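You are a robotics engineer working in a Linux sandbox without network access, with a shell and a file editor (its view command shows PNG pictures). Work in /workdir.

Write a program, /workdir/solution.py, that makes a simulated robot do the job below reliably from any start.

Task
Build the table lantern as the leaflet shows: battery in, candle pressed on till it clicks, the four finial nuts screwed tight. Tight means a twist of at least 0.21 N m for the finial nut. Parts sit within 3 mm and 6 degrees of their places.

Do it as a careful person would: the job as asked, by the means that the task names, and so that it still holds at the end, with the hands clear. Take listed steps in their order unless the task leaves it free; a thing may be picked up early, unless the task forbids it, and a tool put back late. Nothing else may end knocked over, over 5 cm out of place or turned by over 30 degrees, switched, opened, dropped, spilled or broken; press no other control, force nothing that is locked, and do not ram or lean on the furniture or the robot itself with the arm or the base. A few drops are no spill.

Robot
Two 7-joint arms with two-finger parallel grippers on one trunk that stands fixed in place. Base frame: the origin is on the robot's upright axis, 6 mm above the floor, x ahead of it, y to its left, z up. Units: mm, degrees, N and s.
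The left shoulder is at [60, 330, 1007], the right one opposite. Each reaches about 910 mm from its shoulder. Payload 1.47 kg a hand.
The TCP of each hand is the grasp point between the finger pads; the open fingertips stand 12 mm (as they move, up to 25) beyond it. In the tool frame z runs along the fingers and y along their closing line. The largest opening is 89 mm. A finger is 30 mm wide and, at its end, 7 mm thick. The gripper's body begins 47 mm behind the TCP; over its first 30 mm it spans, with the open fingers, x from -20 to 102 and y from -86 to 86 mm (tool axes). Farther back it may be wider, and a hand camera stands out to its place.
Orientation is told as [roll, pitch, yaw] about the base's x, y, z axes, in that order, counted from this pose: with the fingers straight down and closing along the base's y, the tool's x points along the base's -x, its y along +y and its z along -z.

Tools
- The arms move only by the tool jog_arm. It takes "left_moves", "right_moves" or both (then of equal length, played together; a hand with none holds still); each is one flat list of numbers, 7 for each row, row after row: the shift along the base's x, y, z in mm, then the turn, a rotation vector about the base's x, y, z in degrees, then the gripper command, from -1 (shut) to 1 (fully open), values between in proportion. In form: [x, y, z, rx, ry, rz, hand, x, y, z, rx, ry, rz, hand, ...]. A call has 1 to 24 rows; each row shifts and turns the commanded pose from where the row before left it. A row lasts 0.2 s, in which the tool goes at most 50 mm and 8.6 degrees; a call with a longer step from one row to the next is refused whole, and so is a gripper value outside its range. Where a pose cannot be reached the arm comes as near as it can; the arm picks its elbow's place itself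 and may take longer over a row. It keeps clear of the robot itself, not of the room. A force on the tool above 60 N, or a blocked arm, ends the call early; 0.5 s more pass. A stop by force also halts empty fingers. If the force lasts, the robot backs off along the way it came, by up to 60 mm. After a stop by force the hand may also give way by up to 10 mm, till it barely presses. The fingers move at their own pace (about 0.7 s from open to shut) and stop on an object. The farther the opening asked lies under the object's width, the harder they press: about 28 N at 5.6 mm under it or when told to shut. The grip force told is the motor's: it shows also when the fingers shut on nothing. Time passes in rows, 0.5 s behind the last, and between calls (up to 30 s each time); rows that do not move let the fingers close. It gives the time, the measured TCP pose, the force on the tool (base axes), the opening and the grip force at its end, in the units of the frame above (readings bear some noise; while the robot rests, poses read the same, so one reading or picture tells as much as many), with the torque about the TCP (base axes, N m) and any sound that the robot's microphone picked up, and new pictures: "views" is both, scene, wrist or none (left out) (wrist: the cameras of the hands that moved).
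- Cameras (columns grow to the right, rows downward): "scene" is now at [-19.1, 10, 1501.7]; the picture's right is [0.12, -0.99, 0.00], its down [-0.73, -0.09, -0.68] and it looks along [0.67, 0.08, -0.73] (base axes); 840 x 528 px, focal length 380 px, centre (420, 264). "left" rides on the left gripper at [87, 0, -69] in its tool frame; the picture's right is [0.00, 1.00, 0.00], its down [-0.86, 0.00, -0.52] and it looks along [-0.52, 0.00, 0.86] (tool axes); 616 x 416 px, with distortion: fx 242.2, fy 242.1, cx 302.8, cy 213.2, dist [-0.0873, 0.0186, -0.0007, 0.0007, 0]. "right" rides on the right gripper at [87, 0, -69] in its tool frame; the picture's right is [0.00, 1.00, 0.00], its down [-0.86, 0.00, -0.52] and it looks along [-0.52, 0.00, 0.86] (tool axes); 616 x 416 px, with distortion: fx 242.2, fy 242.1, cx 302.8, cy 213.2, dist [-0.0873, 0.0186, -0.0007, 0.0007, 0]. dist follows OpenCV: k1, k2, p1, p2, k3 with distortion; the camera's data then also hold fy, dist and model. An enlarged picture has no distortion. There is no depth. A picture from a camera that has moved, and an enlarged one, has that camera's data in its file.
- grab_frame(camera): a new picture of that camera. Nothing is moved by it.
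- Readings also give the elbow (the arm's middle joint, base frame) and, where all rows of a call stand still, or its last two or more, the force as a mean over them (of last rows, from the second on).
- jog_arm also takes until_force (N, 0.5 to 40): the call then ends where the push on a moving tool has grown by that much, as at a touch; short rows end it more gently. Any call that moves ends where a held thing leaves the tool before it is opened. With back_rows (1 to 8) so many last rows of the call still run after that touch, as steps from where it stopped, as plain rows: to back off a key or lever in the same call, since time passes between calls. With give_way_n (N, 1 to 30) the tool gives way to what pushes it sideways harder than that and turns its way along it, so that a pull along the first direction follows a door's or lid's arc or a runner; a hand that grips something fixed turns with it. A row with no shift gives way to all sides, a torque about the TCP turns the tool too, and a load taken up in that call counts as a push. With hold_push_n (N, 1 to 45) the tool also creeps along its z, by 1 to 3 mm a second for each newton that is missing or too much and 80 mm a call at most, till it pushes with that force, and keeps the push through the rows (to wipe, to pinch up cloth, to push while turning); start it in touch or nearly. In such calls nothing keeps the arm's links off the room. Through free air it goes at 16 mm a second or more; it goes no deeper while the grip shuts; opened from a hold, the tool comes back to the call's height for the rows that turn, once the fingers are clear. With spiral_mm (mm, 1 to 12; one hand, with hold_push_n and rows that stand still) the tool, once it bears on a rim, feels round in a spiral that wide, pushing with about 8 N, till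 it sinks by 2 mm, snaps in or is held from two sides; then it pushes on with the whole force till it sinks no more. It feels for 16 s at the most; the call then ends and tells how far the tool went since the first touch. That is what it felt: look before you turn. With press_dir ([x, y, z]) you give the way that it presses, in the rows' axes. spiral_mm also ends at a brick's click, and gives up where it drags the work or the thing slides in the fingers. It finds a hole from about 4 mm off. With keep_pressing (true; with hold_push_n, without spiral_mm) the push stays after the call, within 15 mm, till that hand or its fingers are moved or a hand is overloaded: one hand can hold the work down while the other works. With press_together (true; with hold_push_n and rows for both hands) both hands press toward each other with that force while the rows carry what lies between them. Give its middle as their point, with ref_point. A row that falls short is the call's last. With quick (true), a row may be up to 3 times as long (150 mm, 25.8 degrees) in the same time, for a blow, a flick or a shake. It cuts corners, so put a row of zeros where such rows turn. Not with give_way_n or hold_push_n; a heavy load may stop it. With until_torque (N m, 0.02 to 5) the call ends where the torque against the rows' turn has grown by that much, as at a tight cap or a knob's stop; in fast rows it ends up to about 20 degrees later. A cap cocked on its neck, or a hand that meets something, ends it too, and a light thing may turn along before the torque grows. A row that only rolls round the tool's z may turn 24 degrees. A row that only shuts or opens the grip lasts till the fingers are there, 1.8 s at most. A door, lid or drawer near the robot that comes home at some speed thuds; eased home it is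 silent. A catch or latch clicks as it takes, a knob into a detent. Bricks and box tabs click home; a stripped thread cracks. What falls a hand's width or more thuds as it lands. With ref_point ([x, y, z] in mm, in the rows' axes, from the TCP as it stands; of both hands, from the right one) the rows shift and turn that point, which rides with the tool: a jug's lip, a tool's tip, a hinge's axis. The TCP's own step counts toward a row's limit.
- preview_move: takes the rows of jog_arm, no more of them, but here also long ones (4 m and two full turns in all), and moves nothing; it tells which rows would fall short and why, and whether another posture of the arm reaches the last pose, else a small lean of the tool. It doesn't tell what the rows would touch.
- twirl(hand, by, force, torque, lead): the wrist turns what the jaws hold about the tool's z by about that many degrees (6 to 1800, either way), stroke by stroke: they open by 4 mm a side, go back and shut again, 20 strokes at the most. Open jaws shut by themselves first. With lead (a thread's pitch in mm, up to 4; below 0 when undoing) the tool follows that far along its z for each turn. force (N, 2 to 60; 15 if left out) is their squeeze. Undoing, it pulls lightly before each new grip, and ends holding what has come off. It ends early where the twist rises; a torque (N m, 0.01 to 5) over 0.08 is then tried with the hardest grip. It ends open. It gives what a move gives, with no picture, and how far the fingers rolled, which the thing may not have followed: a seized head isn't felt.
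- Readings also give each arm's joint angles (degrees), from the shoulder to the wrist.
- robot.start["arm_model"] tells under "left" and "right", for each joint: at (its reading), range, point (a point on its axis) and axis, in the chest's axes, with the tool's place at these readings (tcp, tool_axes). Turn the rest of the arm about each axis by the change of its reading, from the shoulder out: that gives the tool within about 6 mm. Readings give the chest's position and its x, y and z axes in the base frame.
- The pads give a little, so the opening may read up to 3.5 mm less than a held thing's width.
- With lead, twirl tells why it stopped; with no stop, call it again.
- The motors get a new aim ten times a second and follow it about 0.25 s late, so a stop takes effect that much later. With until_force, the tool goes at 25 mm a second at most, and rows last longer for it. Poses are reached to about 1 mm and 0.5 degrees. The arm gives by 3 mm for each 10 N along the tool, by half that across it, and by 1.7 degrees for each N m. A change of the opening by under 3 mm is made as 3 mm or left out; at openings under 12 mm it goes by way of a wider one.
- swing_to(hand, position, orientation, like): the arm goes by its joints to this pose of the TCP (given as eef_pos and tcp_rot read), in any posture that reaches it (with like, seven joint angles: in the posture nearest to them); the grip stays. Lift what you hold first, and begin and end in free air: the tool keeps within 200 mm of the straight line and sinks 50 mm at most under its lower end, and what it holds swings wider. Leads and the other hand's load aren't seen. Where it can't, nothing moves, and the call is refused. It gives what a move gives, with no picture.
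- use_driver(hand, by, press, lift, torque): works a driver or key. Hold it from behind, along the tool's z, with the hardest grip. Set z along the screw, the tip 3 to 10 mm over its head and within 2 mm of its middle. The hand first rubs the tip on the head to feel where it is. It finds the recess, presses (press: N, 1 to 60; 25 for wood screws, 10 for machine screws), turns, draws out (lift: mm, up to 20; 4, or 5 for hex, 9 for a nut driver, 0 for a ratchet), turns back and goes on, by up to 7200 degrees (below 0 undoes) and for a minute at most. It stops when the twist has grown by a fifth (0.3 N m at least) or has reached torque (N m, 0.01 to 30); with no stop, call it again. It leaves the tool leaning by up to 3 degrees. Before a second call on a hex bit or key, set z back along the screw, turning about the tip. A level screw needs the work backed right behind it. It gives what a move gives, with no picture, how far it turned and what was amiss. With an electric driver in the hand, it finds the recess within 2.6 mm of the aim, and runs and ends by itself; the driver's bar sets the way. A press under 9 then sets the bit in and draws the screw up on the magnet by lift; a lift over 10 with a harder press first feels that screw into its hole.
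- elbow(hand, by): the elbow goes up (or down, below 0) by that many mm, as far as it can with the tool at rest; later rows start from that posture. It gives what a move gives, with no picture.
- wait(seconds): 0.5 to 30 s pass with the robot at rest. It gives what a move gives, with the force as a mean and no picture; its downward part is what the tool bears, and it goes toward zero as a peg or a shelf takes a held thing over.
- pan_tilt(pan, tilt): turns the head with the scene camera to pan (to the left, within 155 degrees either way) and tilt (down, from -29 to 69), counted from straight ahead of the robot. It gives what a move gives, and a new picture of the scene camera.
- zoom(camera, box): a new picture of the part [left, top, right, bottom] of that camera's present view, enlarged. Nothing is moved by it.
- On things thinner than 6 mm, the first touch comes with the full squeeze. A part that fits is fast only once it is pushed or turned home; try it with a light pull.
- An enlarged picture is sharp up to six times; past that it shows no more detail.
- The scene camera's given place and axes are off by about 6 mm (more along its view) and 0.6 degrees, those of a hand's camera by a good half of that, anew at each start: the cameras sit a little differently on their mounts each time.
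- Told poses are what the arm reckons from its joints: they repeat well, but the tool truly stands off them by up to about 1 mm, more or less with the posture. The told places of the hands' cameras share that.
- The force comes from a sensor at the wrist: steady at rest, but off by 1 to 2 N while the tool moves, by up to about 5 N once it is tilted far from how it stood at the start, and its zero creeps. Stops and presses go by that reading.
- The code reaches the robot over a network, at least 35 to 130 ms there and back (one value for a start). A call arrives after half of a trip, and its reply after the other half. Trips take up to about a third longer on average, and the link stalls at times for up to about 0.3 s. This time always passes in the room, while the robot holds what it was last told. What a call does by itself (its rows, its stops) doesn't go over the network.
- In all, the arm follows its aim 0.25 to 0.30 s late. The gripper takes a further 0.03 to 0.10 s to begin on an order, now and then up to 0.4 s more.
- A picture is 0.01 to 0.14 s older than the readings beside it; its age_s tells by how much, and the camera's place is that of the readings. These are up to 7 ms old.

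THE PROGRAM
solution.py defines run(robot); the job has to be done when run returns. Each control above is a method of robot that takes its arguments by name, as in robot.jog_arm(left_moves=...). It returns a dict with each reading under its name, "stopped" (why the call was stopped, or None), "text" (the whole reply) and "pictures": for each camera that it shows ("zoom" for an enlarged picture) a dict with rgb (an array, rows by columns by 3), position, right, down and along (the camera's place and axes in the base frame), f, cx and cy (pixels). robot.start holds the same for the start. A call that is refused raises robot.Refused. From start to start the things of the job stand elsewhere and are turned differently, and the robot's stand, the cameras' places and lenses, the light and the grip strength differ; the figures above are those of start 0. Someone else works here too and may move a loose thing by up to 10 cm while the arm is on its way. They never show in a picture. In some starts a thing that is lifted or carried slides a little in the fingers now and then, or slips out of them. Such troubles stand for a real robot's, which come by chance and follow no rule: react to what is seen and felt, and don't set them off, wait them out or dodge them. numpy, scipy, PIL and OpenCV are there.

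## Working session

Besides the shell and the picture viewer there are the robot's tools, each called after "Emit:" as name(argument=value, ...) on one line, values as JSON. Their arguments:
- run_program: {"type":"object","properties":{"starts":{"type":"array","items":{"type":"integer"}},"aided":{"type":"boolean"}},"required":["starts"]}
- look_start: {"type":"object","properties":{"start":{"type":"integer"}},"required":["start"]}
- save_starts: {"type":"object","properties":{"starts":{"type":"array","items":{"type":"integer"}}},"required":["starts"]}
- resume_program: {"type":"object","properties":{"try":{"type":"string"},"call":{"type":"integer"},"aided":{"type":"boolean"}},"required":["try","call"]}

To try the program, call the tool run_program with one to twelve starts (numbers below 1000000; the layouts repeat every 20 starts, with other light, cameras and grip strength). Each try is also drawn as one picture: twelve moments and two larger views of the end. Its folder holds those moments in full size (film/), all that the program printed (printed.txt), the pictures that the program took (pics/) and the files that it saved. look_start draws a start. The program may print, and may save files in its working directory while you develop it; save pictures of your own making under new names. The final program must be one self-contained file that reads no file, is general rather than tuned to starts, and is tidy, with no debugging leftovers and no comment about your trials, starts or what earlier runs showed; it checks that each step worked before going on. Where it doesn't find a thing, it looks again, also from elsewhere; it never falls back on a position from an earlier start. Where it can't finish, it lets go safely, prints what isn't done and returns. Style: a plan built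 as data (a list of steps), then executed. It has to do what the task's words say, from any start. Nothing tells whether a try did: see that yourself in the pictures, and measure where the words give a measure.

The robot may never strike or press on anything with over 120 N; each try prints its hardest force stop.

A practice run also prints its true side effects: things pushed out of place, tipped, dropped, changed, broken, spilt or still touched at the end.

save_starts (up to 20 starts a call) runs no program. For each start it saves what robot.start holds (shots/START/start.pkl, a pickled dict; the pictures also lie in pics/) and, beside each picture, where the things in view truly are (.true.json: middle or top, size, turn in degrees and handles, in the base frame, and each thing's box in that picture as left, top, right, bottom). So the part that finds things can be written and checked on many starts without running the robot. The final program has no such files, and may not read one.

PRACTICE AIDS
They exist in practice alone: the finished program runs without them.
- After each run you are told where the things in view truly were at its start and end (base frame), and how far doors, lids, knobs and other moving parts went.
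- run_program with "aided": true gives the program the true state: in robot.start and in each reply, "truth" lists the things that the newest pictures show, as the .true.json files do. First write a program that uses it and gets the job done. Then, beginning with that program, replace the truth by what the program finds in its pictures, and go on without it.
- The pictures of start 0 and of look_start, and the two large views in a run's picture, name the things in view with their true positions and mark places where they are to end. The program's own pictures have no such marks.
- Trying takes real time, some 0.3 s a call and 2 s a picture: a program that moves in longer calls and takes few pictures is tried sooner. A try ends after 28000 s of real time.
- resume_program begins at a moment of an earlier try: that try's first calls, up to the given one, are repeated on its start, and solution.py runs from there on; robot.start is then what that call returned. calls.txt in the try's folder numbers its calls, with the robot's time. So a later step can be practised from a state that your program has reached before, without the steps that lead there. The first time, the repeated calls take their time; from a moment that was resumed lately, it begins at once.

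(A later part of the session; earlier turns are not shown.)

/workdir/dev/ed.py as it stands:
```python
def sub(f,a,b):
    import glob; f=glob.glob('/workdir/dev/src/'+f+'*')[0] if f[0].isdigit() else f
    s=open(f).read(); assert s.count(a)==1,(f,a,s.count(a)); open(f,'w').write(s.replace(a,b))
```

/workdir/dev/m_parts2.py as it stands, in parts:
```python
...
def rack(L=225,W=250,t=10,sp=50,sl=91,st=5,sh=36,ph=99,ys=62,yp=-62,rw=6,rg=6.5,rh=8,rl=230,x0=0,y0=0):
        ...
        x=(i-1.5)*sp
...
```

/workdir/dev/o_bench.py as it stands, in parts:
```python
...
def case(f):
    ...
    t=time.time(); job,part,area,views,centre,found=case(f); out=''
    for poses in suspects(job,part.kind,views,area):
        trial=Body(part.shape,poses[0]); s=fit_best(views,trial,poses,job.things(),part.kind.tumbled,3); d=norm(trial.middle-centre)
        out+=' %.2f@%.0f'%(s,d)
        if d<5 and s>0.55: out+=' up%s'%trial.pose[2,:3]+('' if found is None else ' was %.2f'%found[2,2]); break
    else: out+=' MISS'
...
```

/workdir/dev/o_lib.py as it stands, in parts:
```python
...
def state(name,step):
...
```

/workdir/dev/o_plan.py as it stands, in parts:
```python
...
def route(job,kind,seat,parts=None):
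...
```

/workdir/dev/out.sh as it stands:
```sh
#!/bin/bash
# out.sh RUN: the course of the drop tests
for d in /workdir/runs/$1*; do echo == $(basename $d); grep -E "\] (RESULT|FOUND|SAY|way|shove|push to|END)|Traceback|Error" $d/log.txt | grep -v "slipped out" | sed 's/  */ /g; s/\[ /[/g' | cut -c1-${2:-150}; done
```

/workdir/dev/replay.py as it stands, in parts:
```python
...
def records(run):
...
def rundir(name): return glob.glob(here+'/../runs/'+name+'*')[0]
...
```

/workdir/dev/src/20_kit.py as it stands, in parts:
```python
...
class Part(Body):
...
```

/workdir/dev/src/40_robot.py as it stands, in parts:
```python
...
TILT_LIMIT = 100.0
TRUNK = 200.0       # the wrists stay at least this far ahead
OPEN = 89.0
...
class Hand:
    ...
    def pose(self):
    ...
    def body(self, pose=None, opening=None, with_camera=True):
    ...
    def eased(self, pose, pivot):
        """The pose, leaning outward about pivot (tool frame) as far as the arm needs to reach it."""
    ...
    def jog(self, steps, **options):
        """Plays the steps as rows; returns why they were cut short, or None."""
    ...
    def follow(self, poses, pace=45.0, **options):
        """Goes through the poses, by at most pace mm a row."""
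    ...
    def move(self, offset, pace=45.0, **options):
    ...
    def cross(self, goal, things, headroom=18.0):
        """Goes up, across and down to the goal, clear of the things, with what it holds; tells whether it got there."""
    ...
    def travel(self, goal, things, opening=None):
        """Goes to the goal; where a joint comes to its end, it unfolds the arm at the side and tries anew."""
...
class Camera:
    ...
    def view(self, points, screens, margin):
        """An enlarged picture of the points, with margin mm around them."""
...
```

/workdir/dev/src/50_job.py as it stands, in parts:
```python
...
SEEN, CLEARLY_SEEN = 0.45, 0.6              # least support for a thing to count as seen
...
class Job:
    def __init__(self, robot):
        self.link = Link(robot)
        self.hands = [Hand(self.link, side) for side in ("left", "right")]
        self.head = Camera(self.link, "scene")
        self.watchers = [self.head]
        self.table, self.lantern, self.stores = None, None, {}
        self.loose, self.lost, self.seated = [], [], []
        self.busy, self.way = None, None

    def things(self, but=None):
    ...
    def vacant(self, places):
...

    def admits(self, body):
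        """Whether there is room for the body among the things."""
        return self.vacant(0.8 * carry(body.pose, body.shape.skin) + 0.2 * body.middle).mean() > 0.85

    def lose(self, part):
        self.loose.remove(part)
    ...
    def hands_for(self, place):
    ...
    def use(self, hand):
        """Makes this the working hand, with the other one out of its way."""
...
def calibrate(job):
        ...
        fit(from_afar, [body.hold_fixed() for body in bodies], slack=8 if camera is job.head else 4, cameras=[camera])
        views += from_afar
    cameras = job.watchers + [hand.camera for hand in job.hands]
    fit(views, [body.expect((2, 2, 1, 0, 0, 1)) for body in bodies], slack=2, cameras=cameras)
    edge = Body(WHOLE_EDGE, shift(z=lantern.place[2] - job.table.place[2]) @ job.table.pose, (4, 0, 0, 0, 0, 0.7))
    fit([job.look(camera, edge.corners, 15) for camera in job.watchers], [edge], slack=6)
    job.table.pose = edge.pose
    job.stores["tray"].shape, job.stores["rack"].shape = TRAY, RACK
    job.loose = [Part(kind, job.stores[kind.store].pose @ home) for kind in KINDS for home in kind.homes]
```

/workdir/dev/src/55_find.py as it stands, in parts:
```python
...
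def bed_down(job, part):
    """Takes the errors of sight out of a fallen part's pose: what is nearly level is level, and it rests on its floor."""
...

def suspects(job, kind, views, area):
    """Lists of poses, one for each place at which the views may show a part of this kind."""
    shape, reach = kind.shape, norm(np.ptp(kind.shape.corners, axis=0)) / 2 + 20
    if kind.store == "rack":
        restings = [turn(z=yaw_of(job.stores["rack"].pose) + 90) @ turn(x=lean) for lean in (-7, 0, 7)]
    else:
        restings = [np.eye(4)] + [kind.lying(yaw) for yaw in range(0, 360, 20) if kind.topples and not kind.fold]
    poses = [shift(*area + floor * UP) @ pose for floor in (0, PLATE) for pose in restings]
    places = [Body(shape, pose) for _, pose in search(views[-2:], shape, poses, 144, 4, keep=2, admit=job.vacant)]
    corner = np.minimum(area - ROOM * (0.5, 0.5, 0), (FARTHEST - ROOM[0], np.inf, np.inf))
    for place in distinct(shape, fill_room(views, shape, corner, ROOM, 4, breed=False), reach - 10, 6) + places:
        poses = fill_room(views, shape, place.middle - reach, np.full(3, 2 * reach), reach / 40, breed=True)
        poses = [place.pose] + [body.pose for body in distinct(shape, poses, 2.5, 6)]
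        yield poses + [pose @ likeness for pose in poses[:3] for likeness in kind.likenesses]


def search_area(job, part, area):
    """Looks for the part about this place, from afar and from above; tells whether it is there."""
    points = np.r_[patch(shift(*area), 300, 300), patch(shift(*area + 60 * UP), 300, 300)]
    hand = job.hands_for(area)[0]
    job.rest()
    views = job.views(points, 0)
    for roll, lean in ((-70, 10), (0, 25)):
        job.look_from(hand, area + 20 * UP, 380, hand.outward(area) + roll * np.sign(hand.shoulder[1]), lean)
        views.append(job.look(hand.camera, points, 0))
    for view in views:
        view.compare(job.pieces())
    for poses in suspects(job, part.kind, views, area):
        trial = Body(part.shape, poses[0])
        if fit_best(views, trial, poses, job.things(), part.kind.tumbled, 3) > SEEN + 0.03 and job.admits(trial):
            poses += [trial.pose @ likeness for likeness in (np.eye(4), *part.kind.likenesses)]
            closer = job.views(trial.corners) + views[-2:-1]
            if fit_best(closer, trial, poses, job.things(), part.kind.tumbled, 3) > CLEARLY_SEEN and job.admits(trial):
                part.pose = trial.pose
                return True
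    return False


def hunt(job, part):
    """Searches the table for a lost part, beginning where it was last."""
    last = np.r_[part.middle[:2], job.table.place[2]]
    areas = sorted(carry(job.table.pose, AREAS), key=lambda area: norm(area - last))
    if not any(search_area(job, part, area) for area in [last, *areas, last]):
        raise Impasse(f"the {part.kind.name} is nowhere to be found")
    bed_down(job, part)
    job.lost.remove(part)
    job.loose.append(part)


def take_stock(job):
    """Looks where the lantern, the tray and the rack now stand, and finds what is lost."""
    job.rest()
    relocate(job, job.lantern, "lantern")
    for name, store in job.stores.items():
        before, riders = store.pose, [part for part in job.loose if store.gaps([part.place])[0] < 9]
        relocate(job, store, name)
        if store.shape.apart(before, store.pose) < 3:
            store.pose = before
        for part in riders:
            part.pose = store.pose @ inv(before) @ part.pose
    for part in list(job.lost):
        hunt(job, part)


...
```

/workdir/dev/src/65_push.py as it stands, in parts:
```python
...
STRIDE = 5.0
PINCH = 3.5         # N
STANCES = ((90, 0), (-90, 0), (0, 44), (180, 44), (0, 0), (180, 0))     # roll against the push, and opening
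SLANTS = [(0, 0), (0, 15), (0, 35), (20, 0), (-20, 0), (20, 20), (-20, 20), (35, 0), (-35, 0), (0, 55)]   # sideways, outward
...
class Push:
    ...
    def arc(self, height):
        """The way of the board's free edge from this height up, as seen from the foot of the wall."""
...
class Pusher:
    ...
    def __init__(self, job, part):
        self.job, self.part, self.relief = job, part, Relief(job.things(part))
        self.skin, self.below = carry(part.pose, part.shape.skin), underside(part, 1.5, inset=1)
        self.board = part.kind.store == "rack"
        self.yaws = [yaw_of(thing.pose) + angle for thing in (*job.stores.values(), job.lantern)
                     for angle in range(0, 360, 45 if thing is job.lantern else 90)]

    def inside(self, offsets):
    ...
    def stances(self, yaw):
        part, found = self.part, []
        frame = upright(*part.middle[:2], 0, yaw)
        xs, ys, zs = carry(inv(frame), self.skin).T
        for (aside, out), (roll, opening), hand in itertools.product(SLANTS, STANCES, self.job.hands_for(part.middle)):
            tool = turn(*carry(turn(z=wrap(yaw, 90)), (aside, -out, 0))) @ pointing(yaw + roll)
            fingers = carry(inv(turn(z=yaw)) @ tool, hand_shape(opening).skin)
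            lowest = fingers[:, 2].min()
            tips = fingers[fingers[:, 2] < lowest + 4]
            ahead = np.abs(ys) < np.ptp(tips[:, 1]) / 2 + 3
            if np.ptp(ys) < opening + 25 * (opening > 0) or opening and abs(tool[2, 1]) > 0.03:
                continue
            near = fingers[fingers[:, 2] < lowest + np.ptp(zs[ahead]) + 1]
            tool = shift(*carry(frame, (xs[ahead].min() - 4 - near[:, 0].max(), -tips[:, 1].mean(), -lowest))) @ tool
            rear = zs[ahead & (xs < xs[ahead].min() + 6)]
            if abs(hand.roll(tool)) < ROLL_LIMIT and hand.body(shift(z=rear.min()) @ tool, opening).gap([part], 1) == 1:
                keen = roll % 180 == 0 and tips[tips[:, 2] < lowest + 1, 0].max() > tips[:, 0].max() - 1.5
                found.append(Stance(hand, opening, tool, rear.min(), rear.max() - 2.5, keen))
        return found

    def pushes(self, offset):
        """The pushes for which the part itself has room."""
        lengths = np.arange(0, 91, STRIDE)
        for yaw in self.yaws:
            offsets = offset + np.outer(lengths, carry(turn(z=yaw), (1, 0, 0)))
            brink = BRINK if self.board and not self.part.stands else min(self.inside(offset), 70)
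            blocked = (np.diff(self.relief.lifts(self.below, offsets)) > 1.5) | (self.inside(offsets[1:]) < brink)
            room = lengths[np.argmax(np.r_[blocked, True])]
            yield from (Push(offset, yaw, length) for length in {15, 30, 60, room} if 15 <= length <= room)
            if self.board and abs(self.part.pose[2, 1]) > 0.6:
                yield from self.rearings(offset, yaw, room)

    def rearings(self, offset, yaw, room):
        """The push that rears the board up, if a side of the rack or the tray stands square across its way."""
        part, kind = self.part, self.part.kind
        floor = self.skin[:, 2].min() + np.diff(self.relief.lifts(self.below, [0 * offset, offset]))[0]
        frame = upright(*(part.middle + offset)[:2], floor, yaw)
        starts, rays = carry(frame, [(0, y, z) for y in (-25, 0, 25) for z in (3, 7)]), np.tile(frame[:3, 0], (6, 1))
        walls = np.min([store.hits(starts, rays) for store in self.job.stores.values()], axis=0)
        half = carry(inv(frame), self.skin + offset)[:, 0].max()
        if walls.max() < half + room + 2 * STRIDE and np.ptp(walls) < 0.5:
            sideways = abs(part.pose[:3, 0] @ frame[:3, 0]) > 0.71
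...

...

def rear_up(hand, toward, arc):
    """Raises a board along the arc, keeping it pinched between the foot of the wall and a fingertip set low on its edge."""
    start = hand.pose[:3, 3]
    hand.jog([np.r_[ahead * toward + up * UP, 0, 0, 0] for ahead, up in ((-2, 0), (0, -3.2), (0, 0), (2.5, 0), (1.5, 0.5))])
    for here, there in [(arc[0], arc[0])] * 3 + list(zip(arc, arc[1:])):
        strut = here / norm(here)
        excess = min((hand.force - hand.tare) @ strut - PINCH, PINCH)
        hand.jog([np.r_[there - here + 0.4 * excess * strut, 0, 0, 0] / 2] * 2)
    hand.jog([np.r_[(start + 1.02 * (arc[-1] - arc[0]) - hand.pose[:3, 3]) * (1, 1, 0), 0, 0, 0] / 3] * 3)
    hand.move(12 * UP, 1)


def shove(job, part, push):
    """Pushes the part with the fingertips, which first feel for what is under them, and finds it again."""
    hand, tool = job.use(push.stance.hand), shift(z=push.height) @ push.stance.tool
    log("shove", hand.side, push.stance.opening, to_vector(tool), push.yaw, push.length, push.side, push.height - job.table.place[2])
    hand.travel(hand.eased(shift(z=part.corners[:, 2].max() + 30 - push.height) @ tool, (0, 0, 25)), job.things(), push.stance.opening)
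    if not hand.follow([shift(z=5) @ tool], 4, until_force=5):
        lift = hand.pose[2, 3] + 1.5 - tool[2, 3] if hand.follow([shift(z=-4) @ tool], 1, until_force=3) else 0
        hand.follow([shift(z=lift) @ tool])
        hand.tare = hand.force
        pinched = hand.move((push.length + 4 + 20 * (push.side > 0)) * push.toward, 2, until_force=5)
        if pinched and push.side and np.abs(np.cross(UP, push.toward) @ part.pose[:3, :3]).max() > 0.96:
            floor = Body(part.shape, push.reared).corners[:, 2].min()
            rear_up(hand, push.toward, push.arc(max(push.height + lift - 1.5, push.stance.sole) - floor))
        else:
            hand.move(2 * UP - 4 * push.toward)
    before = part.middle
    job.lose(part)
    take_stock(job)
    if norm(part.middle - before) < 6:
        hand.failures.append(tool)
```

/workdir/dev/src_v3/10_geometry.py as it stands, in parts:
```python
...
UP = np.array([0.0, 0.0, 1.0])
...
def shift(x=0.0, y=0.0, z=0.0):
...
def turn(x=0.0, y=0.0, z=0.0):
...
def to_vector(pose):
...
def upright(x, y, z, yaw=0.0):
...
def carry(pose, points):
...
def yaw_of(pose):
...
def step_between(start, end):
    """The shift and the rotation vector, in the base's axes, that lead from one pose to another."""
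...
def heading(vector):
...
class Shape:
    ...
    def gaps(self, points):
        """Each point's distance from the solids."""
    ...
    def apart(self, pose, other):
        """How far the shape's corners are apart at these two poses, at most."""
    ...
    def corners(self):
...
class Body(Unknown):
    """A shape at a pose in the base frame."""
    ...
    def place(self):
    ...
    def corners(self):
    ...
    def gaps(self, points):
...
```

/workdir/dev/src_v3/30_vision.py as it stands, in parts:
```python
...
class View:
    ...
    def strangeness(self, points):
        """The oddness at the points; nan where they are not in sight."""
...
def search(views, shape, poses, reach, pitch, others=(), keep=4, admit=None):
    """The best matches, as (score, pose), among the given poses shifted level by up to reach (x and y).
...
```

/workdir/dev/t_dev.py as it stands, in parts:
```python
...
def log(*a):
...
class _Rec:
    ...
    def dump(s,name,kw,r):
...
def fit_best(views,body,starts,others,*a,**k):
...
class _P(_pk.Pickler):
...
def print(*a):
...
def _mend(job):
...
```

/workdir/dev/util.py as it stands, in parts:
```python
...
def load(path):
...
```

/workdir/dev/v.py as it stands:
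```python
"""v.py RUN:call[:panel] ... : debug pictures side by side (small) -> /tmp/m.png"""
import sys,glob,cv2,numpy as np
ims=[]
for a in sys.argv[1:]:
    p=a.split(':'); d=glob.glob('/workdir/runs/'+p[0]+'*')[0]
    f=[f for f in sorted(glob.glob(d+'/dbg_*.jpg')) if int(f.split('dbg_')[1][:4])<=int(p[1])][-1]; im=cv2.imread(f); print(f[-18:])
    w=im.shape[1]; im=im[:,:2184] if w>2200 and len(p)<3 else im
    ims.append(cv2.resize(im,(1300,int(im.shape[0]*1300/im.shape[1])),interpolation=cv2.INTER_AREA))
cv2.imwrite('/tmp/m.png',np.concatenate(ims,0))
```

```bash
cd /workdir/dev; cat > /tmp/w.py <<'EOF'
import re,glob,numpy as np,pickle
from scipy.spatial.transform import Rotation as R
st=pickle.load(open('/workdir/shots/0/start.pkl','rb')); m=st['arm_model']['right']; wb=(np.array(m['tcp'])-np.array(m['point'])[5])@np.array(m['tool_axes'][2]); print(wb)
ok=[];bad=[]
for f in glob.glob('/workdir/runs/*/log.txt'):
    for l in open(f):
        g=re.search(r'jog_a ([lr]) .* t [\d.]+ \[([^\]]*)\] \[([^\]]*)\] F',l)
        if not g: continue
        p=np.array(eval(g[2])); z=-R.from_euler('xyz',eval(g[3]),degrees=True).as_matrix()[:,2]; w=p-wb*z
        if g[1]=='l': w[1]*=-1
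        (bad if 'meet the robot' in l else ok).append((round(np.hypot(*w[:2])),*(w/10).round().astype(int)*10))
print('ok',[tuple(map(int,x)) for x in sorted({o[1:] for o in ok if o[0]<330})][:50]); print('bad',sorted({tuple(map(int,b)) for b in bad})[:20])
EOF
python3 /tmp/w.py; grep -h "^\[135[89]\]" /workdir/runs/055_start8/log.txt | cut -c150-700
```

```text
246.81036999999998
ok [(200, -120, 880), (200, -110, 760), (200, -110, 770), (200, -110, 990), (200, -110, 1000), (230, -70, 930), (230, -70, 940), (230, -60, 940), (230, 20, 880), (230, 20, 950), (230, 30, 930), (230, 30, 940), (230, 30, 950), (230, 40, 940), (230, 190, 900), (240, -150, 980), (240, -80, 930), (240, -70, 940), (240, -70, 950), (240, -70, 960), (240, -60, 930), (240, -60, 940), (240, -60, 950), (240, -60, 960), (240, -60, 1100), (240, -50, 940), (240, -40, 940), (240, 20, 770), (240, 20, 880), (240, 30, 930), (240, 30, 940), (240, 30, 950), (240, 30, 960), (240, 40, 930), (240, 40, 940), (240, 40, 950), (240, 50, 940), (240, 60, 940), (240, 180, 790), (250, -160, 770), (250, -150, 760), (250, -150, 770), (250, -90, 950), (250, -80, 930), (250, -80, 940), (250, -80, 950), (250, -80, 960), (250, -70, 930), (250, -70, 940), (250, -70, 950)]
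bad [(232, 200, -110, 760), (233, 200, -110, 760)]

nd out of reach, approached as far as the arm can: row 4 (row 4: the arm would meet the robot's body; short by 5.0 mm and 0.0 degrees)
```

```bash
cd /workdir/dev; ls *.py *.sh | tr '\n' ' '; ls /tmp/bench* 2>/dev/null | wc -l; grep -l bench *.py; cat o_mkbench.py 2>/dev/null | head -40; cat replay.py
```

```text
build.py c.py c_drops.py c_loop.py c_rear.py c_stats.py cl.sh e1.py e2.py e3.py ed.py explib.py grip_draw.py joints.py kin.py lg.sh lib.py m_base.py m_parts.py m_parts2.py m_rack.py mont.py o_bench.py o_cases.py o_hunt.py o_lib.py o_mc.py o_nut.py o_plan.py o_route.py o_survey.py o_tray.py out.sh pic.py replay.py res.sh res2.sh slides.py stats.py t_dev.py t_survey.py util.py v.py 0
"""python3 replay.py RUN [STEP [UNTIL]]: replays a recorded try offline with the present source (pictures go to /tmp/rp)"""
import glob,sys,os,pickle,numpy as np,cv2
here=os.path.dirname(os.path.abspath(__file__))
for f in sorted(glob.glob(here+'/src/*.py'))+[here+'/t_dev.py']: exec(compile(open(f).read(),f,'exec'))
class Diverged(BaseException): pass
def records(run):
    with open(run+'/rec.pkl','rb') as f:
        while True:
            try: yield pickle.load(f)
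            except EOFError: return
def unpack(r):
    if 'pictures' in r: r['pictures']={k:{**v,'rgb':cv2.imdecode(v['rgb'],1)} for k,v in r['pictures'].items()}
    return r
class Replay:
    class Refused(Exception): pass
    def __init__(s,run,skip=0):
        s.it=records(run); s.start=unpack(next(s.it)[2])
        for _ in range(skip): s.start={**s.start,**{k:v for k,v in next(s.it)[2].items() if k!='pictures'}}
    def __getattr__(s,name):
        def call(**kw):
            n,k,r=next(s.it,(None,None,None)); _N[0]+=1
            if n!=name or k.get('camera')!=kw.get('camera'): raise Diverged('%d: recorded %s, asked %s'%(_N[0],n,name))
            if 'refused' in r: raise s.Refused(r['refused'])
            if VERBOSE: _note(name,k,r)
            return unpack(r)
        return call
VERBOSE=False
def rundir(name): return glob.glob(here+'/../runs/'+name+'*')[0]
def restore(name,step):
    run_=rundir(name); cfg=pickle.load(open(run_+'/cfg.pkl','rb'))
    def count(p):
        u=_U(open(p,'rb')); u.link=None; return u.load()[0]
    path=run_+'/state_%02d.pkl'%step
    return Replay(run_,count(path)-(count(cfg['state']) if cfg.get('state') else 0)),path
def scratch():
    os.makedirs('/tmp/rp',exist_ok=True); os.chdir('/tmp/rp')
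    for f in glob.glob('*'): os.remove(f)
if __name__=='__main__':
    a=sys.argv[1:]; step=int(a[1]) if len(a)>1 else 0
    robot,path=restore(a[0],step); scratch()
    try: _main(robot,{'state':path,'until':int(a[2]) if len(a)>2 else step+1})
    except Diverged as e: log('DIVERGED',e)
```

```bash
cd /workdir/dev; cat o_cases.py o_hunt.py; ls /tmp/cases 2>/dev/null | wc -l; ls /tmp/cases | sed 's/_[0-9]*.pkl//' | sort | uniq -c | tr '\n' ' '
```

```text
"""collects the hunts of drop tests: job, part, area, views and truth -> /tmp/cases/*.pkl (needs the source that the runs used)"""
import replay; from o_lib import *
os.makedirs('/tmp/cases',exist_ok=True); replay._PICS[0]=False; replay._LOG[0]=open('/dev/null','w')
for run in sys.argv[1:]:
  for step in range(31,41):
    if not os.path.exists(rundir(run)+'/state_%d.pkl'%step): continue
    robot,path=restore(run,step); job=replay._restore(robot,path); replay._JOB[0]=job; part=job.lost.pop()
    take_stock(job); first=replay._N[0]
    txt=open(rundir(run)+'/log.txt').read(); import re
    last=int(re.search(r'\[(\d+)\] (FOUND|MISSED) %d '%step,txt)[1]); groups=[]; truth=[]; seq=[]
    for n,k,r in robot.it:
        first+=1
        if first>last: break
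        job.link.reading.update({a:b for a,b in r.items() if a!='pictures'}); truth+=r.get('truth') or []
        if n=='zoom':
            h=[h for h in job.hands if h.side==k['camera']]; parked=not h or norm(step_between(h[0].pose,h[0].parking))<10
            allparked=all(norm(step_between(x.pose,x.parking))<10 for x in job.hands)
            if k['camera']=='scene' and allparked: groups.append([])
            if len(groups[-1])<5:
                cam=[c for c in job.watchers if c.name==k['camera']][0] if parked else h[0].camera
                groups[-1].append((r['pictures']['zoom'],cam.mount,[h[0].body(with_camera=False)] if h else []))
    lastp=np.r_[part.place[:2],job.table.place[2]]; areas=[lastp]+sorted(carry(job.table.pose,AREAS),key=lambda a:norm(a-lastp))
    found=state(run,step+30)[1].loose[-1].pose if os.path.exists(rundir(run)+'/state_%d.pkl'%(step+30)) else None
    key={'skirt board':'skirt','lattice panel':'lattice'}.get(part.kind.name,part.kind.name.split()[-1])
    T={tuple(t['centre']):t for t in truth if key in t['name'] and min([norm(p.middle-t['centre']) for p in job.pieces()])>9}
    centre=np.array(list(T)[-1]) if T else Body(part.shape,found).middle if found is not None else None
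    if centre is None or centre[2]<500: continue
    i=[j for j in range(len(groups)) if np.abs(areas[j]-centre)[:2].max()<185][0]
    with open('/tmp/cases/%s_%d.pkl'%(run,step),'wb') as f: replay._P(f).dump((job,part,areas[i],groups[i],centre,found))
    sys.stdout.write('%s %d %s area %d %s|'%(run[-2:],step,part.kind.name[:5],i,len(T)))
"""o_hunt.py RUN STEP: replays take_stock of a drop test; pictures of the strangeness go to /tmp/m.png"""
import replay; from replay import *
import time
robot,path=restore(sys.argv[1],int(sys.argv[2])); scratch()
job=replay._restore(robot,path); replay._JOB[0]=job
orig=replay.strange_room
def sr(views,things,corner,size,cell):
    t=time.time(); room=orig(views,things,corner,size,cell); log('room %.1f s'%(time.time()-t)); ims=[]
    for v in views:
        l,c=np.indices((v.size[1]//2,v.size[0]//2)); pts=carry(v.pose,np.dstack([(np.dstack([c,l])*2+.5-v.centre)/v.focal,np.ones(l.shape)])*100)
        o=v.strangeness(pts.reshape(-1,3),things).reshape(l.shape)
        b=cv2.applyColorMap((np.nan_to_num(o)*255).astype(np.uint8),cv2.COLORMAP_JET)[...,::-1]*np.isfinite(o)[...,None]
        ims.append(np.concatenate([cv2.resize(v.rgb.astype(np.uint8),(400,260)),cv2.resize(b,(400,260))],1))
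    top=cv2.applyColorMap((room.max(2)[::-1,::-1]*255).astype(np.uint8),cv2.COLORMAP_JET)[...,::-1]
    ims.append(np.pad(cv2.resize(top,(260,260)),((0,0),(0,540),(0,0)))); ims+=[0*ims[0]]*(len(ims)%2)
    cv2.imwrite('/tmp/m.png',np.concatenate([np.concatenate(ims[i:i+2],1) for i in range(0,len(ims),2)])[...,::-1]); replay.strange_room=orig
    return room
replay.strange_room=sr
sa=replay.search_area
def once(*a):
    t=time.time(); log('RESULT',sa(*a),time.time()-t); raise Diverged('done')
replay.search_area=once
try: take_stock(job)
except Diverged as e: log(e)
35
      7 038_start0       9 038_start1      10 041_start27       9 041_start29 
```

```bash
cd /workdir/dev; cat > o_case.py <<'EOF'
"""o_case.py RUN STATE FROMCALL KIND INDEX x y z : makes a bench case of the first area search after that call (x y z: true middle)"""
import replay; from o_lib import *
import re
replay._PICS[0]=False
run,st,call,kind,index=sys.argv[1:6]; call=int(call); centre=np.array(list(map(float,sys.argv[6:9])))
job=state(run,int(st))[1]; replay._mend(job)
class L: reading={}
job.link=L
for h in job.hands: h.link=L
part=[p for p in job.loose if p.kind.name.split()[-1]==kind][int(index)]; job.loose.remove(part)
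group=[]; seq=[]
for i,(n,k,r) in enumerate(records(rundir(run))):
    L.reading.update({a:b for a,b in r.items() if a!='pictures'})
    if i<call: continue
    if n=='zoom':
        h=[h for h in job.hands if h.side==k['camera']]; parked=not h or norm(step_between(h[0].pose,h[0].parking))<10
        cam=[c for c in job.watchers if c.name==k['camera']][0] if parked else h[0].camera
        group.append((r['pictures']['zoom'],cam.mount,[h[0].body(with_camera=False)] if h else [])); seq.append(parked)
        if seq[-5:]==[True]*3+[False]*2: break
p=r['pictures']['zoom']; z=job.table.place[2]; area=np.array(p['position'])+np.array(p['along'])*(z+20-p['position'][2])/p['along'][2]-20*UP
tr=[l for l in open(rundir(run)+'/log.txt') if 'track body (12' in l and int(l[1:].split(']')[0])<i][-1]
v=np.array(re.findall(r'\[([^\]]*)\]',tr)[2].split(),float); rack=job.stores['rack']; new=upright(*v[:3],v[5])
if rack.shape.apart(new,rack.pose)>3:
    for q in job.loose:
        if rack.gaps([q.place])[0]<9: q.pose=new@inv(rack.pose)@q.pose
    rack.pose=new
job.link=None
for h in job.hands: h.link=None
with open('/tmp/cases/%s_%d.pkl'%(run,i),'wb') as f: replay._P(f).dump((job,part,area,group[-5:],centre,None))
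sys.stdout.write('%d %s\n'%(i,area))
EOF
export OMP_NUM_THREADS=1; python3 o_case.py 055_start8 13 1400 panel 0 642 -350 795; python3 o_case.py 055_start9 11 1000 board 0 382 -195 0;  python3 o_case.py 055_start9 34 1850 board -1 604 -250 751; python3 o_case.py 055_start9 14 2390 panel 0 546 -362 792; ./out.sh 055_start9 | grep -E "^\[(2[1-9]..)\]" | cut -c1-100 | head; python3 v.py 055_start9:1880 055_start9:2420 055_start9:2597
```

```text
1411 [ 604.04 -252.31  734.87]
1062 [ 585.36 -214.64  731.37]
1890 [ 625.1  -237.4   731.37]
2416 [ 524.29 -273.99  731.37]
[2150] SAY skirt board 4: the skirt board is nowhere to be found
[2150] RESULT 4 skirt board FAILED
[2154] way right [-7.71 -0. 103.68 179.83 0. 7.85] direct
[2367] SAY lattice panel 1: the lattice panel is nowhere to be found
[2367] RESULT 5 lattice panel FAILED
[2371] way right [0. -0. 102.66 180. 0. 0. ] direct
[2584] SAY lattice panel 2: the lattice panel is nowhere to be found
[2584] RESULT 6 lattice panel FAILED
[2588] way right [0. -0. 102.66 180. 0. 0. ] direct
[2600] SAY lattice panel 3: the fingers did not close on the lattice panel
dbg_1879_track.jpg
/dbg_2416_best.jpg
dbg_2595_track.jpg
```

View /tmp/m.png

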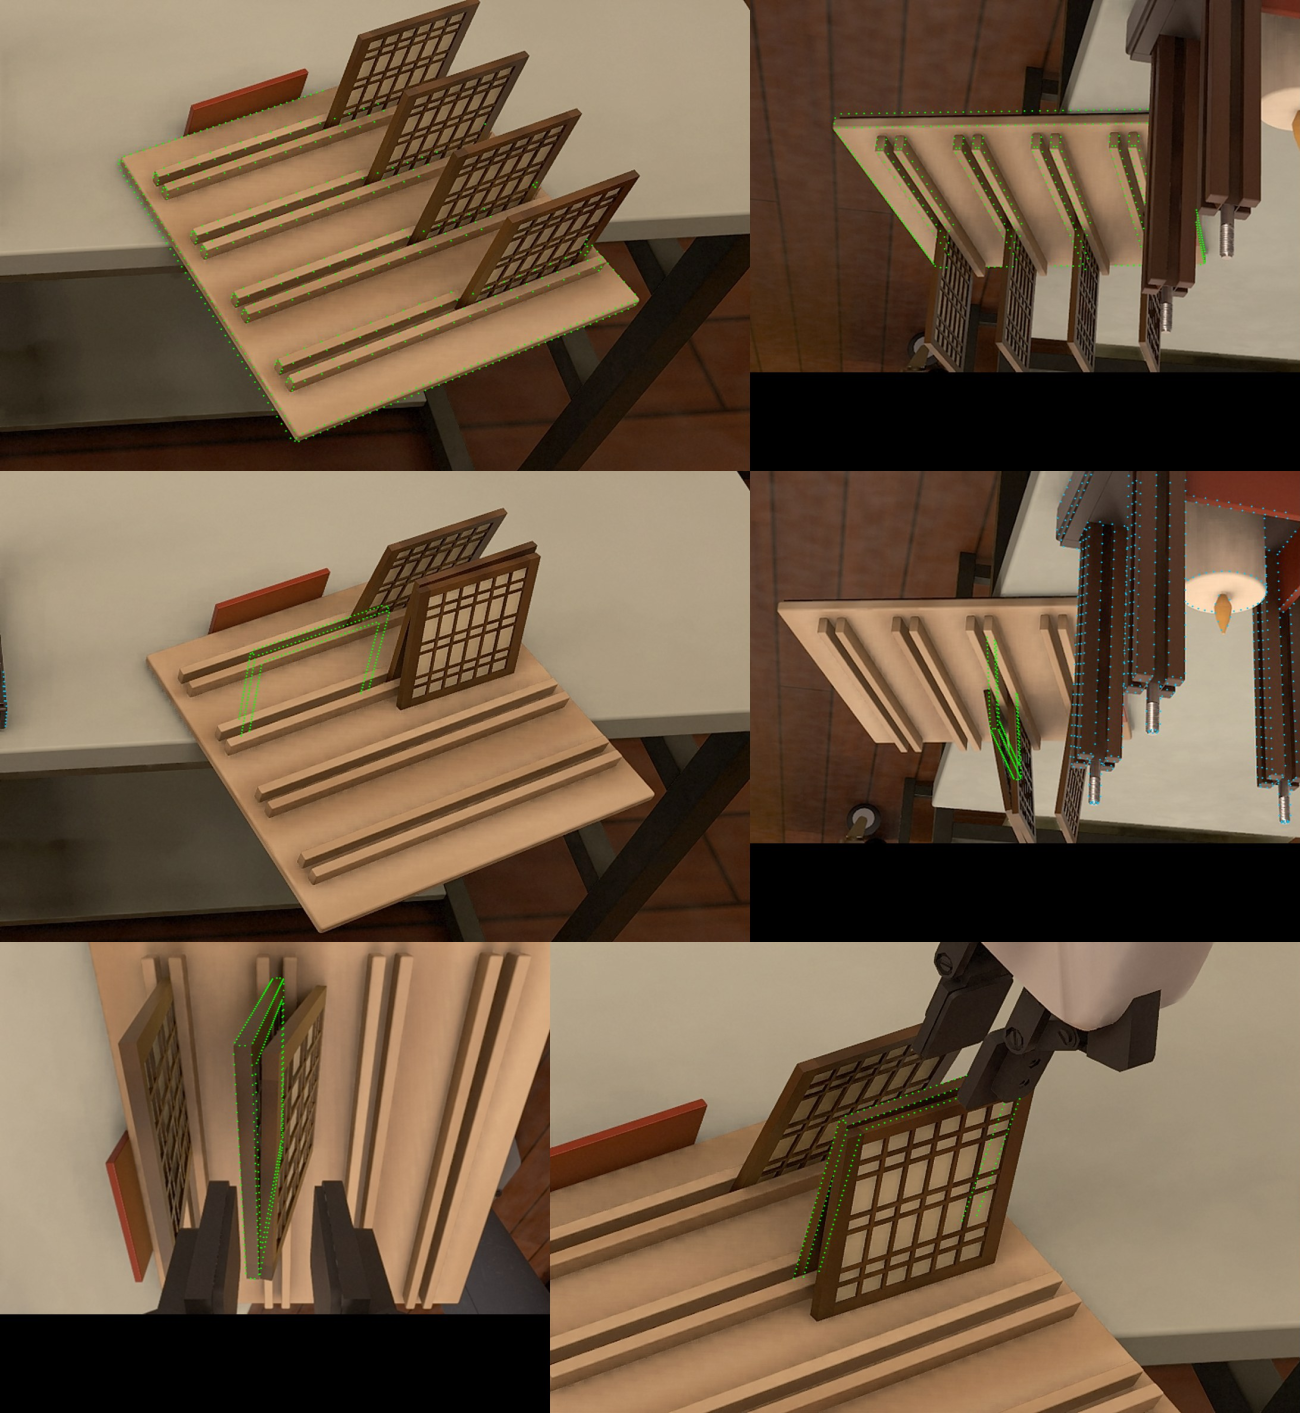

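```bash
cd /workdir/dev; cp -r src src_v4; python3 - <<'EOF'
from ed import sub
sub('40','TRUNK = 200.0 ','TRUNK = 220.0 ')
sub('55','''def suspects(job, kind, views, area):
    """Lists of poses, one for each place at which the views may show a part of this kind."""
    shape, reach = kind.shape, norm(np.ptp(kind.shape.corners, axis=0)) / 2 + 20
''','''def leaning_places(job, part, views):
    """Bodies at which the views may show a board that has come to lean on another one of its kind."""
    poses = [other.straightened @ shift(y=side * foot) @ turn(x=side * np.degrees((foot - top) / part.kind.height))
             for other in job.loose if other.kind is part.kind and other.stands
             for side, foot, top in itertools.product((-1, 1), (12, 16, 20, 24, 28), (5, 0, -5))]
    matches = search(views, part.shape, poses, (4, 24), 2, job.things(), keep=3) if poses else []
    return [pose for _, pose in matches]


def suspects(job, part, views, area):
    """Lists of poses, one for each place at which the views may show the part."""
    kind, shape, reach = part.kind, part.shape, norm(np.ptp(part.shape.corners, axis=0)) / 2 + 20
''')
sub('55','''reach - 10, 6) + places:''','''reach - 10, 6) + places + [part]:''')
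sub('55','''for likeness in kind.likenesses]

''','''for likeness in kind.likenesses]
    if kind.store == "rack":
        yield from ([pose] for pose in leaning_places(job, part, views))

''')
sub('55','suspects(job, part.kind, views, area)','suspects(job, part, views, area)')
s=open('o_bench.py').read()
s=s.replace('suspects(job,part.kind,views,area)','suspects(job,part,views,area)').replace("out+=' %.2f@%.0f'%(s,d)","""odd=np.nanmean([v.strangeness(0.8*carry(trial.pose,trial.shape.skin)+0.2*trial.middle) for v in views])
        if s>0.48 or d<8: out+=' %.2f@%.0f/%.2f%s'%(s,d,odd,'' if job.admits(trial) else 'X')""").replace("out+=' up%s'%trial.pose[2,:3]+('' if found is None else ' was %.2f'%found[2,2]); break","out+=' OK'; break")
open('o_bench.py','w').write(s)
EOF
export OMP_NUM_THREADS=1; ls /tmp/cases/055* | xargs -P2 -n1 python3 o_bench.py 2>&1 | cut -c1-250
```

```text
055_start8_1411 latti 0.54@26/0.67 0.53@17/0.50X 0.53@26/0.69 0.53@29/0.64 0.67@3/0.39X OK 20s
055_start9_1062 skirt 0.68@973/1.00 0.60@939/0.69 0.74@804/0.01X 0.75@804/0.01X 0.57@820/0.01 0.82@835/0.02X 0.55@833/0.01X MISS 24s
055_start9_1890 skirt 0.83@3/0.98X OK 6s
055_start9_2416 latti 0.63@152/0.97X 0.48@105/0.04X 0.64@143/0.78X 0.77@2/0.29X OK 31s
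```

```bash
cd /workdir/dev; export OMP_NUM_THREADS=1; ls /tmp/cases/0[34]* | timeout 570 xargs -P2 -n3 python3 o_bench.py 2>&1 | cut -c5-150
```

```text
start0_37 skirt 0.86@1/1.00 OK 7s
start0_38 skirt 0.74@2/0.98 OK 6s
start0_39 skirt 0.86@1/0.99 OK 6s
start0_31 batte 0.88@1/1.00 OK 10s
start0_32 candl 0.88@2/0.81 OK 13s
start0_33 post 0.78@1/0.62 OK 8s
start0_40 skirt 0.81@1/0.76 OK 6s
start1_31 batte 0.82@2/0.99 OK 10s
start1_33 post 0.80@1/0.99 OK 9s
start1_37 skirt 0.82@1/0.98 OK 8s
start1_38 skirt 0.80@2/0.99 OK 7s
start1_39 skirt 0.90@2/0.99 OK 7s
start1_40 skirt 0.82@1/0.97 OK 6s
start27_31 latti 0.68@4/0.76 OK 7s
start27_32 latti 0.93@459/0.99 0.77@520/0.11X 0.51@497/0.02X 0.71@519/0.12X MISS 26s
start1_34 post 0.76@150/0.78 0.76@150/0.78 0.76@1/0.46X OK 23s
start1_35 post 0.84@144/0.69 0.54@4/0.55X 0.84@144/0.69 0.66@141/0.69 0.84@144/0.69 0.84@144/0.69 MISS 43s
start1_36 post 0.77@204/0.64 0.70@2/0.45X OK 14s
start27_33 latti 0.63@3/0.73 OK 7s
start27_34 latti 0.50@211/0.85 0.80@1/0.43 OK 16s
start27_35 finia 0.81@0/0.99 OK 10s
start27_36 finia 0.75@1/0.98 OK 10s
start27_37 finia 0.51@369/0.88 0.59@287/0.05X 0.52@355/0.95 0.66@317/0.35X 0.65@282/0.21X 0.76@1/1.00 OK 29s
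start27_38 finia 0.85@3/1.00 OK 11s
start27_39 roof 0.78@1/1.00 OK 5s
start27_40 top f 0.52@1/0.60 0.53@2/0.60 0.85@1/0.61 OK 15s
start29_31 latti 0.80@1/0.82 OK 6s
start29_35 finia 0.77@0/1.00 OK 10s
start29_36 finia 0.78@2/1.00X OK 9s
start29_37 finia 0.79@0/1.00 OK 12s
start29_32 latti 0.82@2/0.68 OK 6s
start29_33 latti 0.78@177/0.56 0.66@177/0.57 0.62@177/0.57 0.49@110/0.07 0.48@102/0.11 0.51@289/0.52 0.79@121/0.15X 0.63@117/0.17 0.61@123/0.04X M
start29_34 finia 0.86@0/1.00 OK 11s
start29_38 roof 0.79@1/1.00 OK 5s
start29_39 top f 0.87@1/0.67 OK 6s
```

```bash
cd /workdir/dev; sed -i "s/'' if job.admits(trial) else 'X'/'v%d'%(100*job.vacant(0.8*carry(trial.pose,trial.shape.skin)+0.2*trial.middle).mean())/; s/if s>0.48 or d<8/if s>0.55 or d<8/" o_bench.py; export OMP_NUM_THREADS=1; ls /tmp/cases/055* /tmp/cases/*start1_3[46]* /tmp/cases/*start29_3[36]* /tmp/cases/*start27_3[27]* | xargs -P2 -n1 python3 o_bench.py 2>&1 | cut -c1-250; grep -n "def gaps" -A12 src/10_geometry.py | head -40
```

```text
038_start1_34 post 0.76@150/0.78v100 0.76@150/0.78v100 0.76@1/0.46v47 OK 16s
038_start1_36 post 0.77@204/0.64v100 0.70@2/0.45v43 OK 16s
041_start27_37 finia 0.59@287/0.05v25 0.66@317/0.35v38 0.65@282/0.21v19 0.76@1/1.00v100 OK 30s
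041_start27_32 latti 0.93@459/0.99v100 0.77@520/0.11v1 0.71@519/0.12v53 MISS 30s
041_start29_36 finia 0.78@2/1.00v70 OK 11s
055_start8_1411 latti 0.67@3/0.39v63 OK 20s
041_start29_33 latti 0.78@177/0.56v100 0.66@177/0.57v100 0.62@177/0.57v100 0.79@121/0.15v59 0.63@117/0.17v100 0.61@123/0.04v36 MISS 34s
055_start9_1890 skirt 0.83@3/0.98v80 OK 7s
055_start9_1062 skirt 0.68@973/1.00v100 0.60@939/0.69v100 0.74@804/0.01v53 0.75@804/0.01v50 0.57@820/0.01v95 0.82@835/0.02v6 MISS 21s
055_start9_2416 latti 0.63@152/0.97v77 0.64@143/0.78v73 0.77@2/0.29v65 OK 35s
209:    def gaps(self, points):
210-        """Each point's distance from the solids."""
211-        gaps = np.full(len(points), np.inf)
212-        for low, high in self.boxes:
213-            gaps = np.minimum(gaps, np.linalg.norm(np.maximum(np.maximum(low - points, points - high), 0), axis=1))
214-        for x, y, radius, bottom, top in self.drums:
215-            across = np.maximum(np.hypot(points[:, 0] - x, points[:, 1] - y) - radius, 0)
216-            gaps = np.minimum(gaps, np.hypot(across, np.maximum(np.maximum(bottom - points[:, 2], points[:, 2] - top), 0)))
217-        return gaps
218-
219-    def apart(self, pose, other):
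220-        """How far the shape's corners are apart at these two poses, at most."""
221-        return norm(carry(pose, self.corners) - carry(other, self.corners), axis=1).max()
--
253:    def gaps(self, points):
254-        return self.shape.gaps(carry(inv(self.pose), points))
255-
256-    def gap(self, others, enough=30.0):
257-        """The distance to the nearest of the other bodies, if it is less than enough."""
258-        gap, low, high = enough, self.corners.min(0), self.corners.max(0)
259-        for other, corners in ((other, other.corners) for other in others if gap > 0):
260-            if (np.maximum(low - corners.max(0), corners.min(0) - high) > gap).any():
261-                continue
262-            for a, b in ((self, other), (other, self)):
263-                points = carry(inv(b.pose) @ a.pose, a.shape.skin)
264-                near = ((points > b.shape.corners[0] - gap) & (points < b.shape.corners[-1] + gap)).all(1)
265-                if near.any():
```

```bash
cd /workdir/dev; grep -n "admits" src/*.py t_dev.py | cut -c1-120; python3 - <<'EOF'
from ed import sub
sub('50','''    def admits(self, body):
        """Whether there is room for the body among the things."""
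        return self.vacant(0.8 * carry(body.pose, body.shape.skin) + 0.2 * body.middle).mean() > 0.85

''','')
s=open('src/55_find.py').read()
a=s.index('    for poses in suspects(job, part, views, area):'); b=s.index('def hunt')
s=s[:a]+'''    finds = []
    for poses in suspects(job, part, views, area):
        trial = Body(part.shape, poses[0])
        share = fit_best(views, trial, poses, job.things(), part.kind.tumbled, 3)
        if share > SEEN + 0.03 and unexplained(job, views, trial):
            finds.append((share, trial, poses))
    for _, trial, poses in sorted(finds, key=lambda find: -find[0]):
        poses += [trial.pose @ likeness for likeness in (np.eye(4), *part.kind.likenesses)]
        closer = job.views(trial.corners) + views[-2:-1]
        if fit_best(closer, trial, poses, job.things(), part.kind.tumbled, 3) > CLEARLY_SEEN and unexplained(job, views, trial):
            part.pose = trial.pose
            return True
    return False


'''+s[b:]
s=s.replace('''def search_area(''','''def unexplained(job, views, body):
    """Whether the body is neither in the place of a known thing nor a mere pattern on one."""
    inside = 0.8 * carry(body.pose, body.shape.skin) + 0.2 * body.middle
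    strangeness = np.array([view.strangeness(inside) for view in views])
    return job.vacant(inside).mean() > 0.4 and np.nansum(strangeness) > 0.22 * np.isfinite(strangeness).sum()


def search_area(''')
open('src/55_find.py','w').write(s)
EOF
cat > o_lean.py <<'EOF'
from o_bench import *; from o_plan import route
class L: reading={}
for f in sys.argv[1:]:
    job,part,area,views,centre,found=case(f); best=[]
    for pose in leaning_places(job,part,views):
        trial=Body(part.shape,pose); best.append((fit_best(views,trial,[pose],job.things(),part.kind.tumbled,3),trial.pose))
    s,part.pose=max(best,key=lambda b:b[0]); bed_down(job,part); job.loose.append(part)
    o=min((p for p in job.loose[:-1]),key=lambda p:norm(p.middle-part.middle)); t=time.time()
    sys.stdout.write('%s %s %s %s %.0fs\n'%([round(b[0],2) for b in best],to_vector(inv(o.straightened)@part.pose).round(1),part.stands,route(job,part.kind,part.kind.seats[0],[part])[0],time.time()-t))
EOF
export OMP_NUM_THREADS=1; ls /tmp/cases/055_start8_1411.pkl /tmp/cases/055_start9_2416.pkl | xargs -P2 -n1 python3 o_lean.py 2>&1 | tail -20 | cut -c1-250
```

```text
src/50_job.py:32:    def admits(self, body):
src/55_find.py:74:        if fit_best(views, trial, poses, job.things(), part.kind.tumbled, 3) > SEEN + 0.03 and job.adm
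src/55_find.py:77:            if fit_best(closer, trial, poses, job.things(), part.kind.tumbled, 3) > CLEARLY_SEEN and j
[np.float64(0.58), np.float64(0.61), np.float64(0.73)] [0.3 2.4 0.  0.  0.  0.1] True r0 0s
[np.float64(0.77), np.float64(0.61), np.float64(0.61)] [ 4.7 19.7  0.6 13.3 -0.2 -1.6] True pushr0(15@274 h51 t0)r5 1s
```

```bash
cd /workdir/dev; python3 - <<'EOF'
from ed import sub
sub('55','if store.shape.apart(before, store.pose) < 3:','if store.shape.apart(before, store.pose) < 1.8:')
sub('65','''        self.yaws = [yaw_of(thing.pose) + angle for thing in (*job.stores.values(), job.lantern)
                     for angle in range(0, 360, 45 if thing is job.lantern else 90)]
''','''        self.steep = self.board and abs(part.pose[2, 1]) < 0.6
        self.yaws = [yaw_of(thing.pose) + angle for thing in (*job.stores.values(), job.lantern)
                     for angle in range(0, 360, 45 if thing is job.lantern else 90)]
        if self.steep:
            self.yaws = [heading(part.pose[:3, 1]) + angle for angle in (-90, 90)]
''')
sub('65','''        for (aside, out), (roll, opening), hand in itertools.product(SLANTS, STANCES, self.job.hands_for(part.middle)):''',
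'''        lanes = (0, -8, 8, -15, 15) if self.steep else (0,)
        for lane, (aside, out), (roll, opening), hand in itertools.product(lanes, SLANTS, STANCES, self.job.hands_for(part.middle)):''')
sub('65','''            ahead = np.abs(ys) < np.ptp(tips[:, 1]) / 2 + 3
            if np.ptp(ys)''','''            ahead = np.abs(ys - lane) < np.ptp(tips[:, 1]) / 2 + (-3 if self.steep else 3)
            if not ahead.any() or np.ptp(ys)''')
sub('65','''near[:, 0].max(), -tips[:, 1].mean(), -lowest''','''near[:, 0].max(), lane - tips[:, 1].mean(), -lowest''')
sub('65','''            if self.board and abs(self.part.pose[2, 1]) > 0.6:''','''            if self.board and not self.steep:''')
sub('65','''for store in self.job.stores.values()], axis=0)
''','''for store in self.walls], axis=0, initial=1000)
''')
sub('65','''        self.board = part.kind.store == "rack"
''','''        self.walls = [store for name, store in job.stores.items() if norm(store.place - job.origins[name]) < DRIFT]
        self.board = part.kind.store == "rack"
''')
sub('65','''PINCH = 3.5         # N
''','''PINCH = 3.0         # N, about what makes the rack slide
DRIFT = 35.0        # a store that has slid this far is not pushed against any more
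''')
sub('50','''        self.table, self.lantern, self.stores = None, None, {}''','''        self.table, self.lantern, self.stores, self.origins = None, None, {}, {}''')
sub('50','''    job.loose = [Part(kind''','''    job.origins = {name: store.place for name, store in job.stores.items()}
    job.loose = [Part(kind''')
s=open('src/65_push.py').read()
a=s.index('def rear_up')
s=s[:a]+'''def rear_up(hand, toward, arc):
    """Raises a board along the arc, keeping it pinched between the foot of the wall and a fingertip set low on its edge."""
    def pinch(here, there):
        strut = here / norm(here)
        excess = min((hand.force - hand.tare) @ strut - PINCH, PINCH)
        hand.jog([np.r_[there - here + 0.4 * excess * strut, 0, 0, 0] / 2] * 2)

    hand.jog([np.r_[ahead * toward + up * UP, 0, 0, 0] for ahead, up in ((-2, 0), (0, -3.2), (0, 0), (2.5, 0), (1.5, 0.5))])
    for _ in range(3):
        pinch(arc[0], arc[0])
    end = hand.pose[:3, 3] + 1.02 * (arc[-1] - arc[0])
    for here, there in zip(arc, arc[1:]):
        pinch(here, there)
    hand.jog([np.r_[(end - hand.pose[:3, 3]) * (1, 1, 0), 0, 0, 0] / 3] * 3)
    hand.move(12 * UP, 1)


def shove(job, part, push):
    """Pushes the part with the fingertips, which first feel for what is under them, and finds it again."""
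    hand, tool = job.use(push.stance.hand), shift(z=push.height) @ push.stance.tool
    log("shove", hand.side, push.stance.opening, to_vector(tool), push.yaw, push.length, push.side, push.height - job.table.place[2])
    before, square = part.middle, np.abs(np.cross(UP, push.toward) @ part.pose[:3, :3]).max() > 0.96
    hand.travel(hand.eased(shift(z=part.corners[:, 2].max() + 30 - push.height) @ tool, (0, 0, 25)), job.things(), push.stance.opening)
    if not hand.follow([shift(z=5) @ tool], 4, until_force=5):
        lift = hand.pose[2, 3] + 1.5 - tool[2, 3] if hand.follow([shift(z=-4) @ tool], 1, until_force=3) else 0
        hand.follow([shift(z=lift) @ tool])
        hand.tare = hand.force
        hand.move((push.length + 4 + 5 * (push.side > 0)) * push.toward, 2, until_force=5)
        gone = (hand.pose - tool)[:3, 3] @ push.toward - 4
        if push.side and square and gone > push.length - 4:
            floor = Body(part.shape, push.reared).corners[:, 2].min()
            rear_up(hand, push.toward, push.arc(max(push.height + lift - 1.5, push.stance.sole) - floor))
            part.pose = push.reared
        else:
            hand.move(2 * UP - 4 * push.toward)
            part.pose = shift(*gone * push.toward) @ part.pose
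    job.lose(part)
    take_stock(job)
    if norm(part.middle - before) < 6:
        hand.failures.append(tool)
'''
open('src/65_push.py','w').write(s)
EOF
grep -n "def _mend" -A12 t_dev.py; grep -n "def place" -A3 src/10_geometry.py
```

```text
92:def _mend(job):
93-    if not hasattr(job,'seated'):
94-        job.stores['tray'].shape=TRAY; job.seated=[(k,seat) for k in KINDS for seat in k.seats[:len(k.seats)-sum(p.kind is k for p in job.loose)]]
95-    for p in job.loose+job.lost: p.shape=p.kind.shape
96-def _restore(robot,path):
97-    u=_U(open(path,'rb')); u.link=Link(robot); _N[0],job=u.load(); _mend(job); return job
98-def _main(robot,cfg):
99-    global _T0
100-    _T0=_time.time(); first=0
101-    if cfg.get('state'): job=_restore(robot,cfg['state']); first=cfg.get('first') or int(cfg['state'][-6:-4])
102-    else: job=Job(robot)
103-    _JOB[0]=job
104-    if cfg.get('pre'): cfg['pre'](job)
242:    def place(self):
243-        return self.pose[:3, 3]
244-
245-    @property
```

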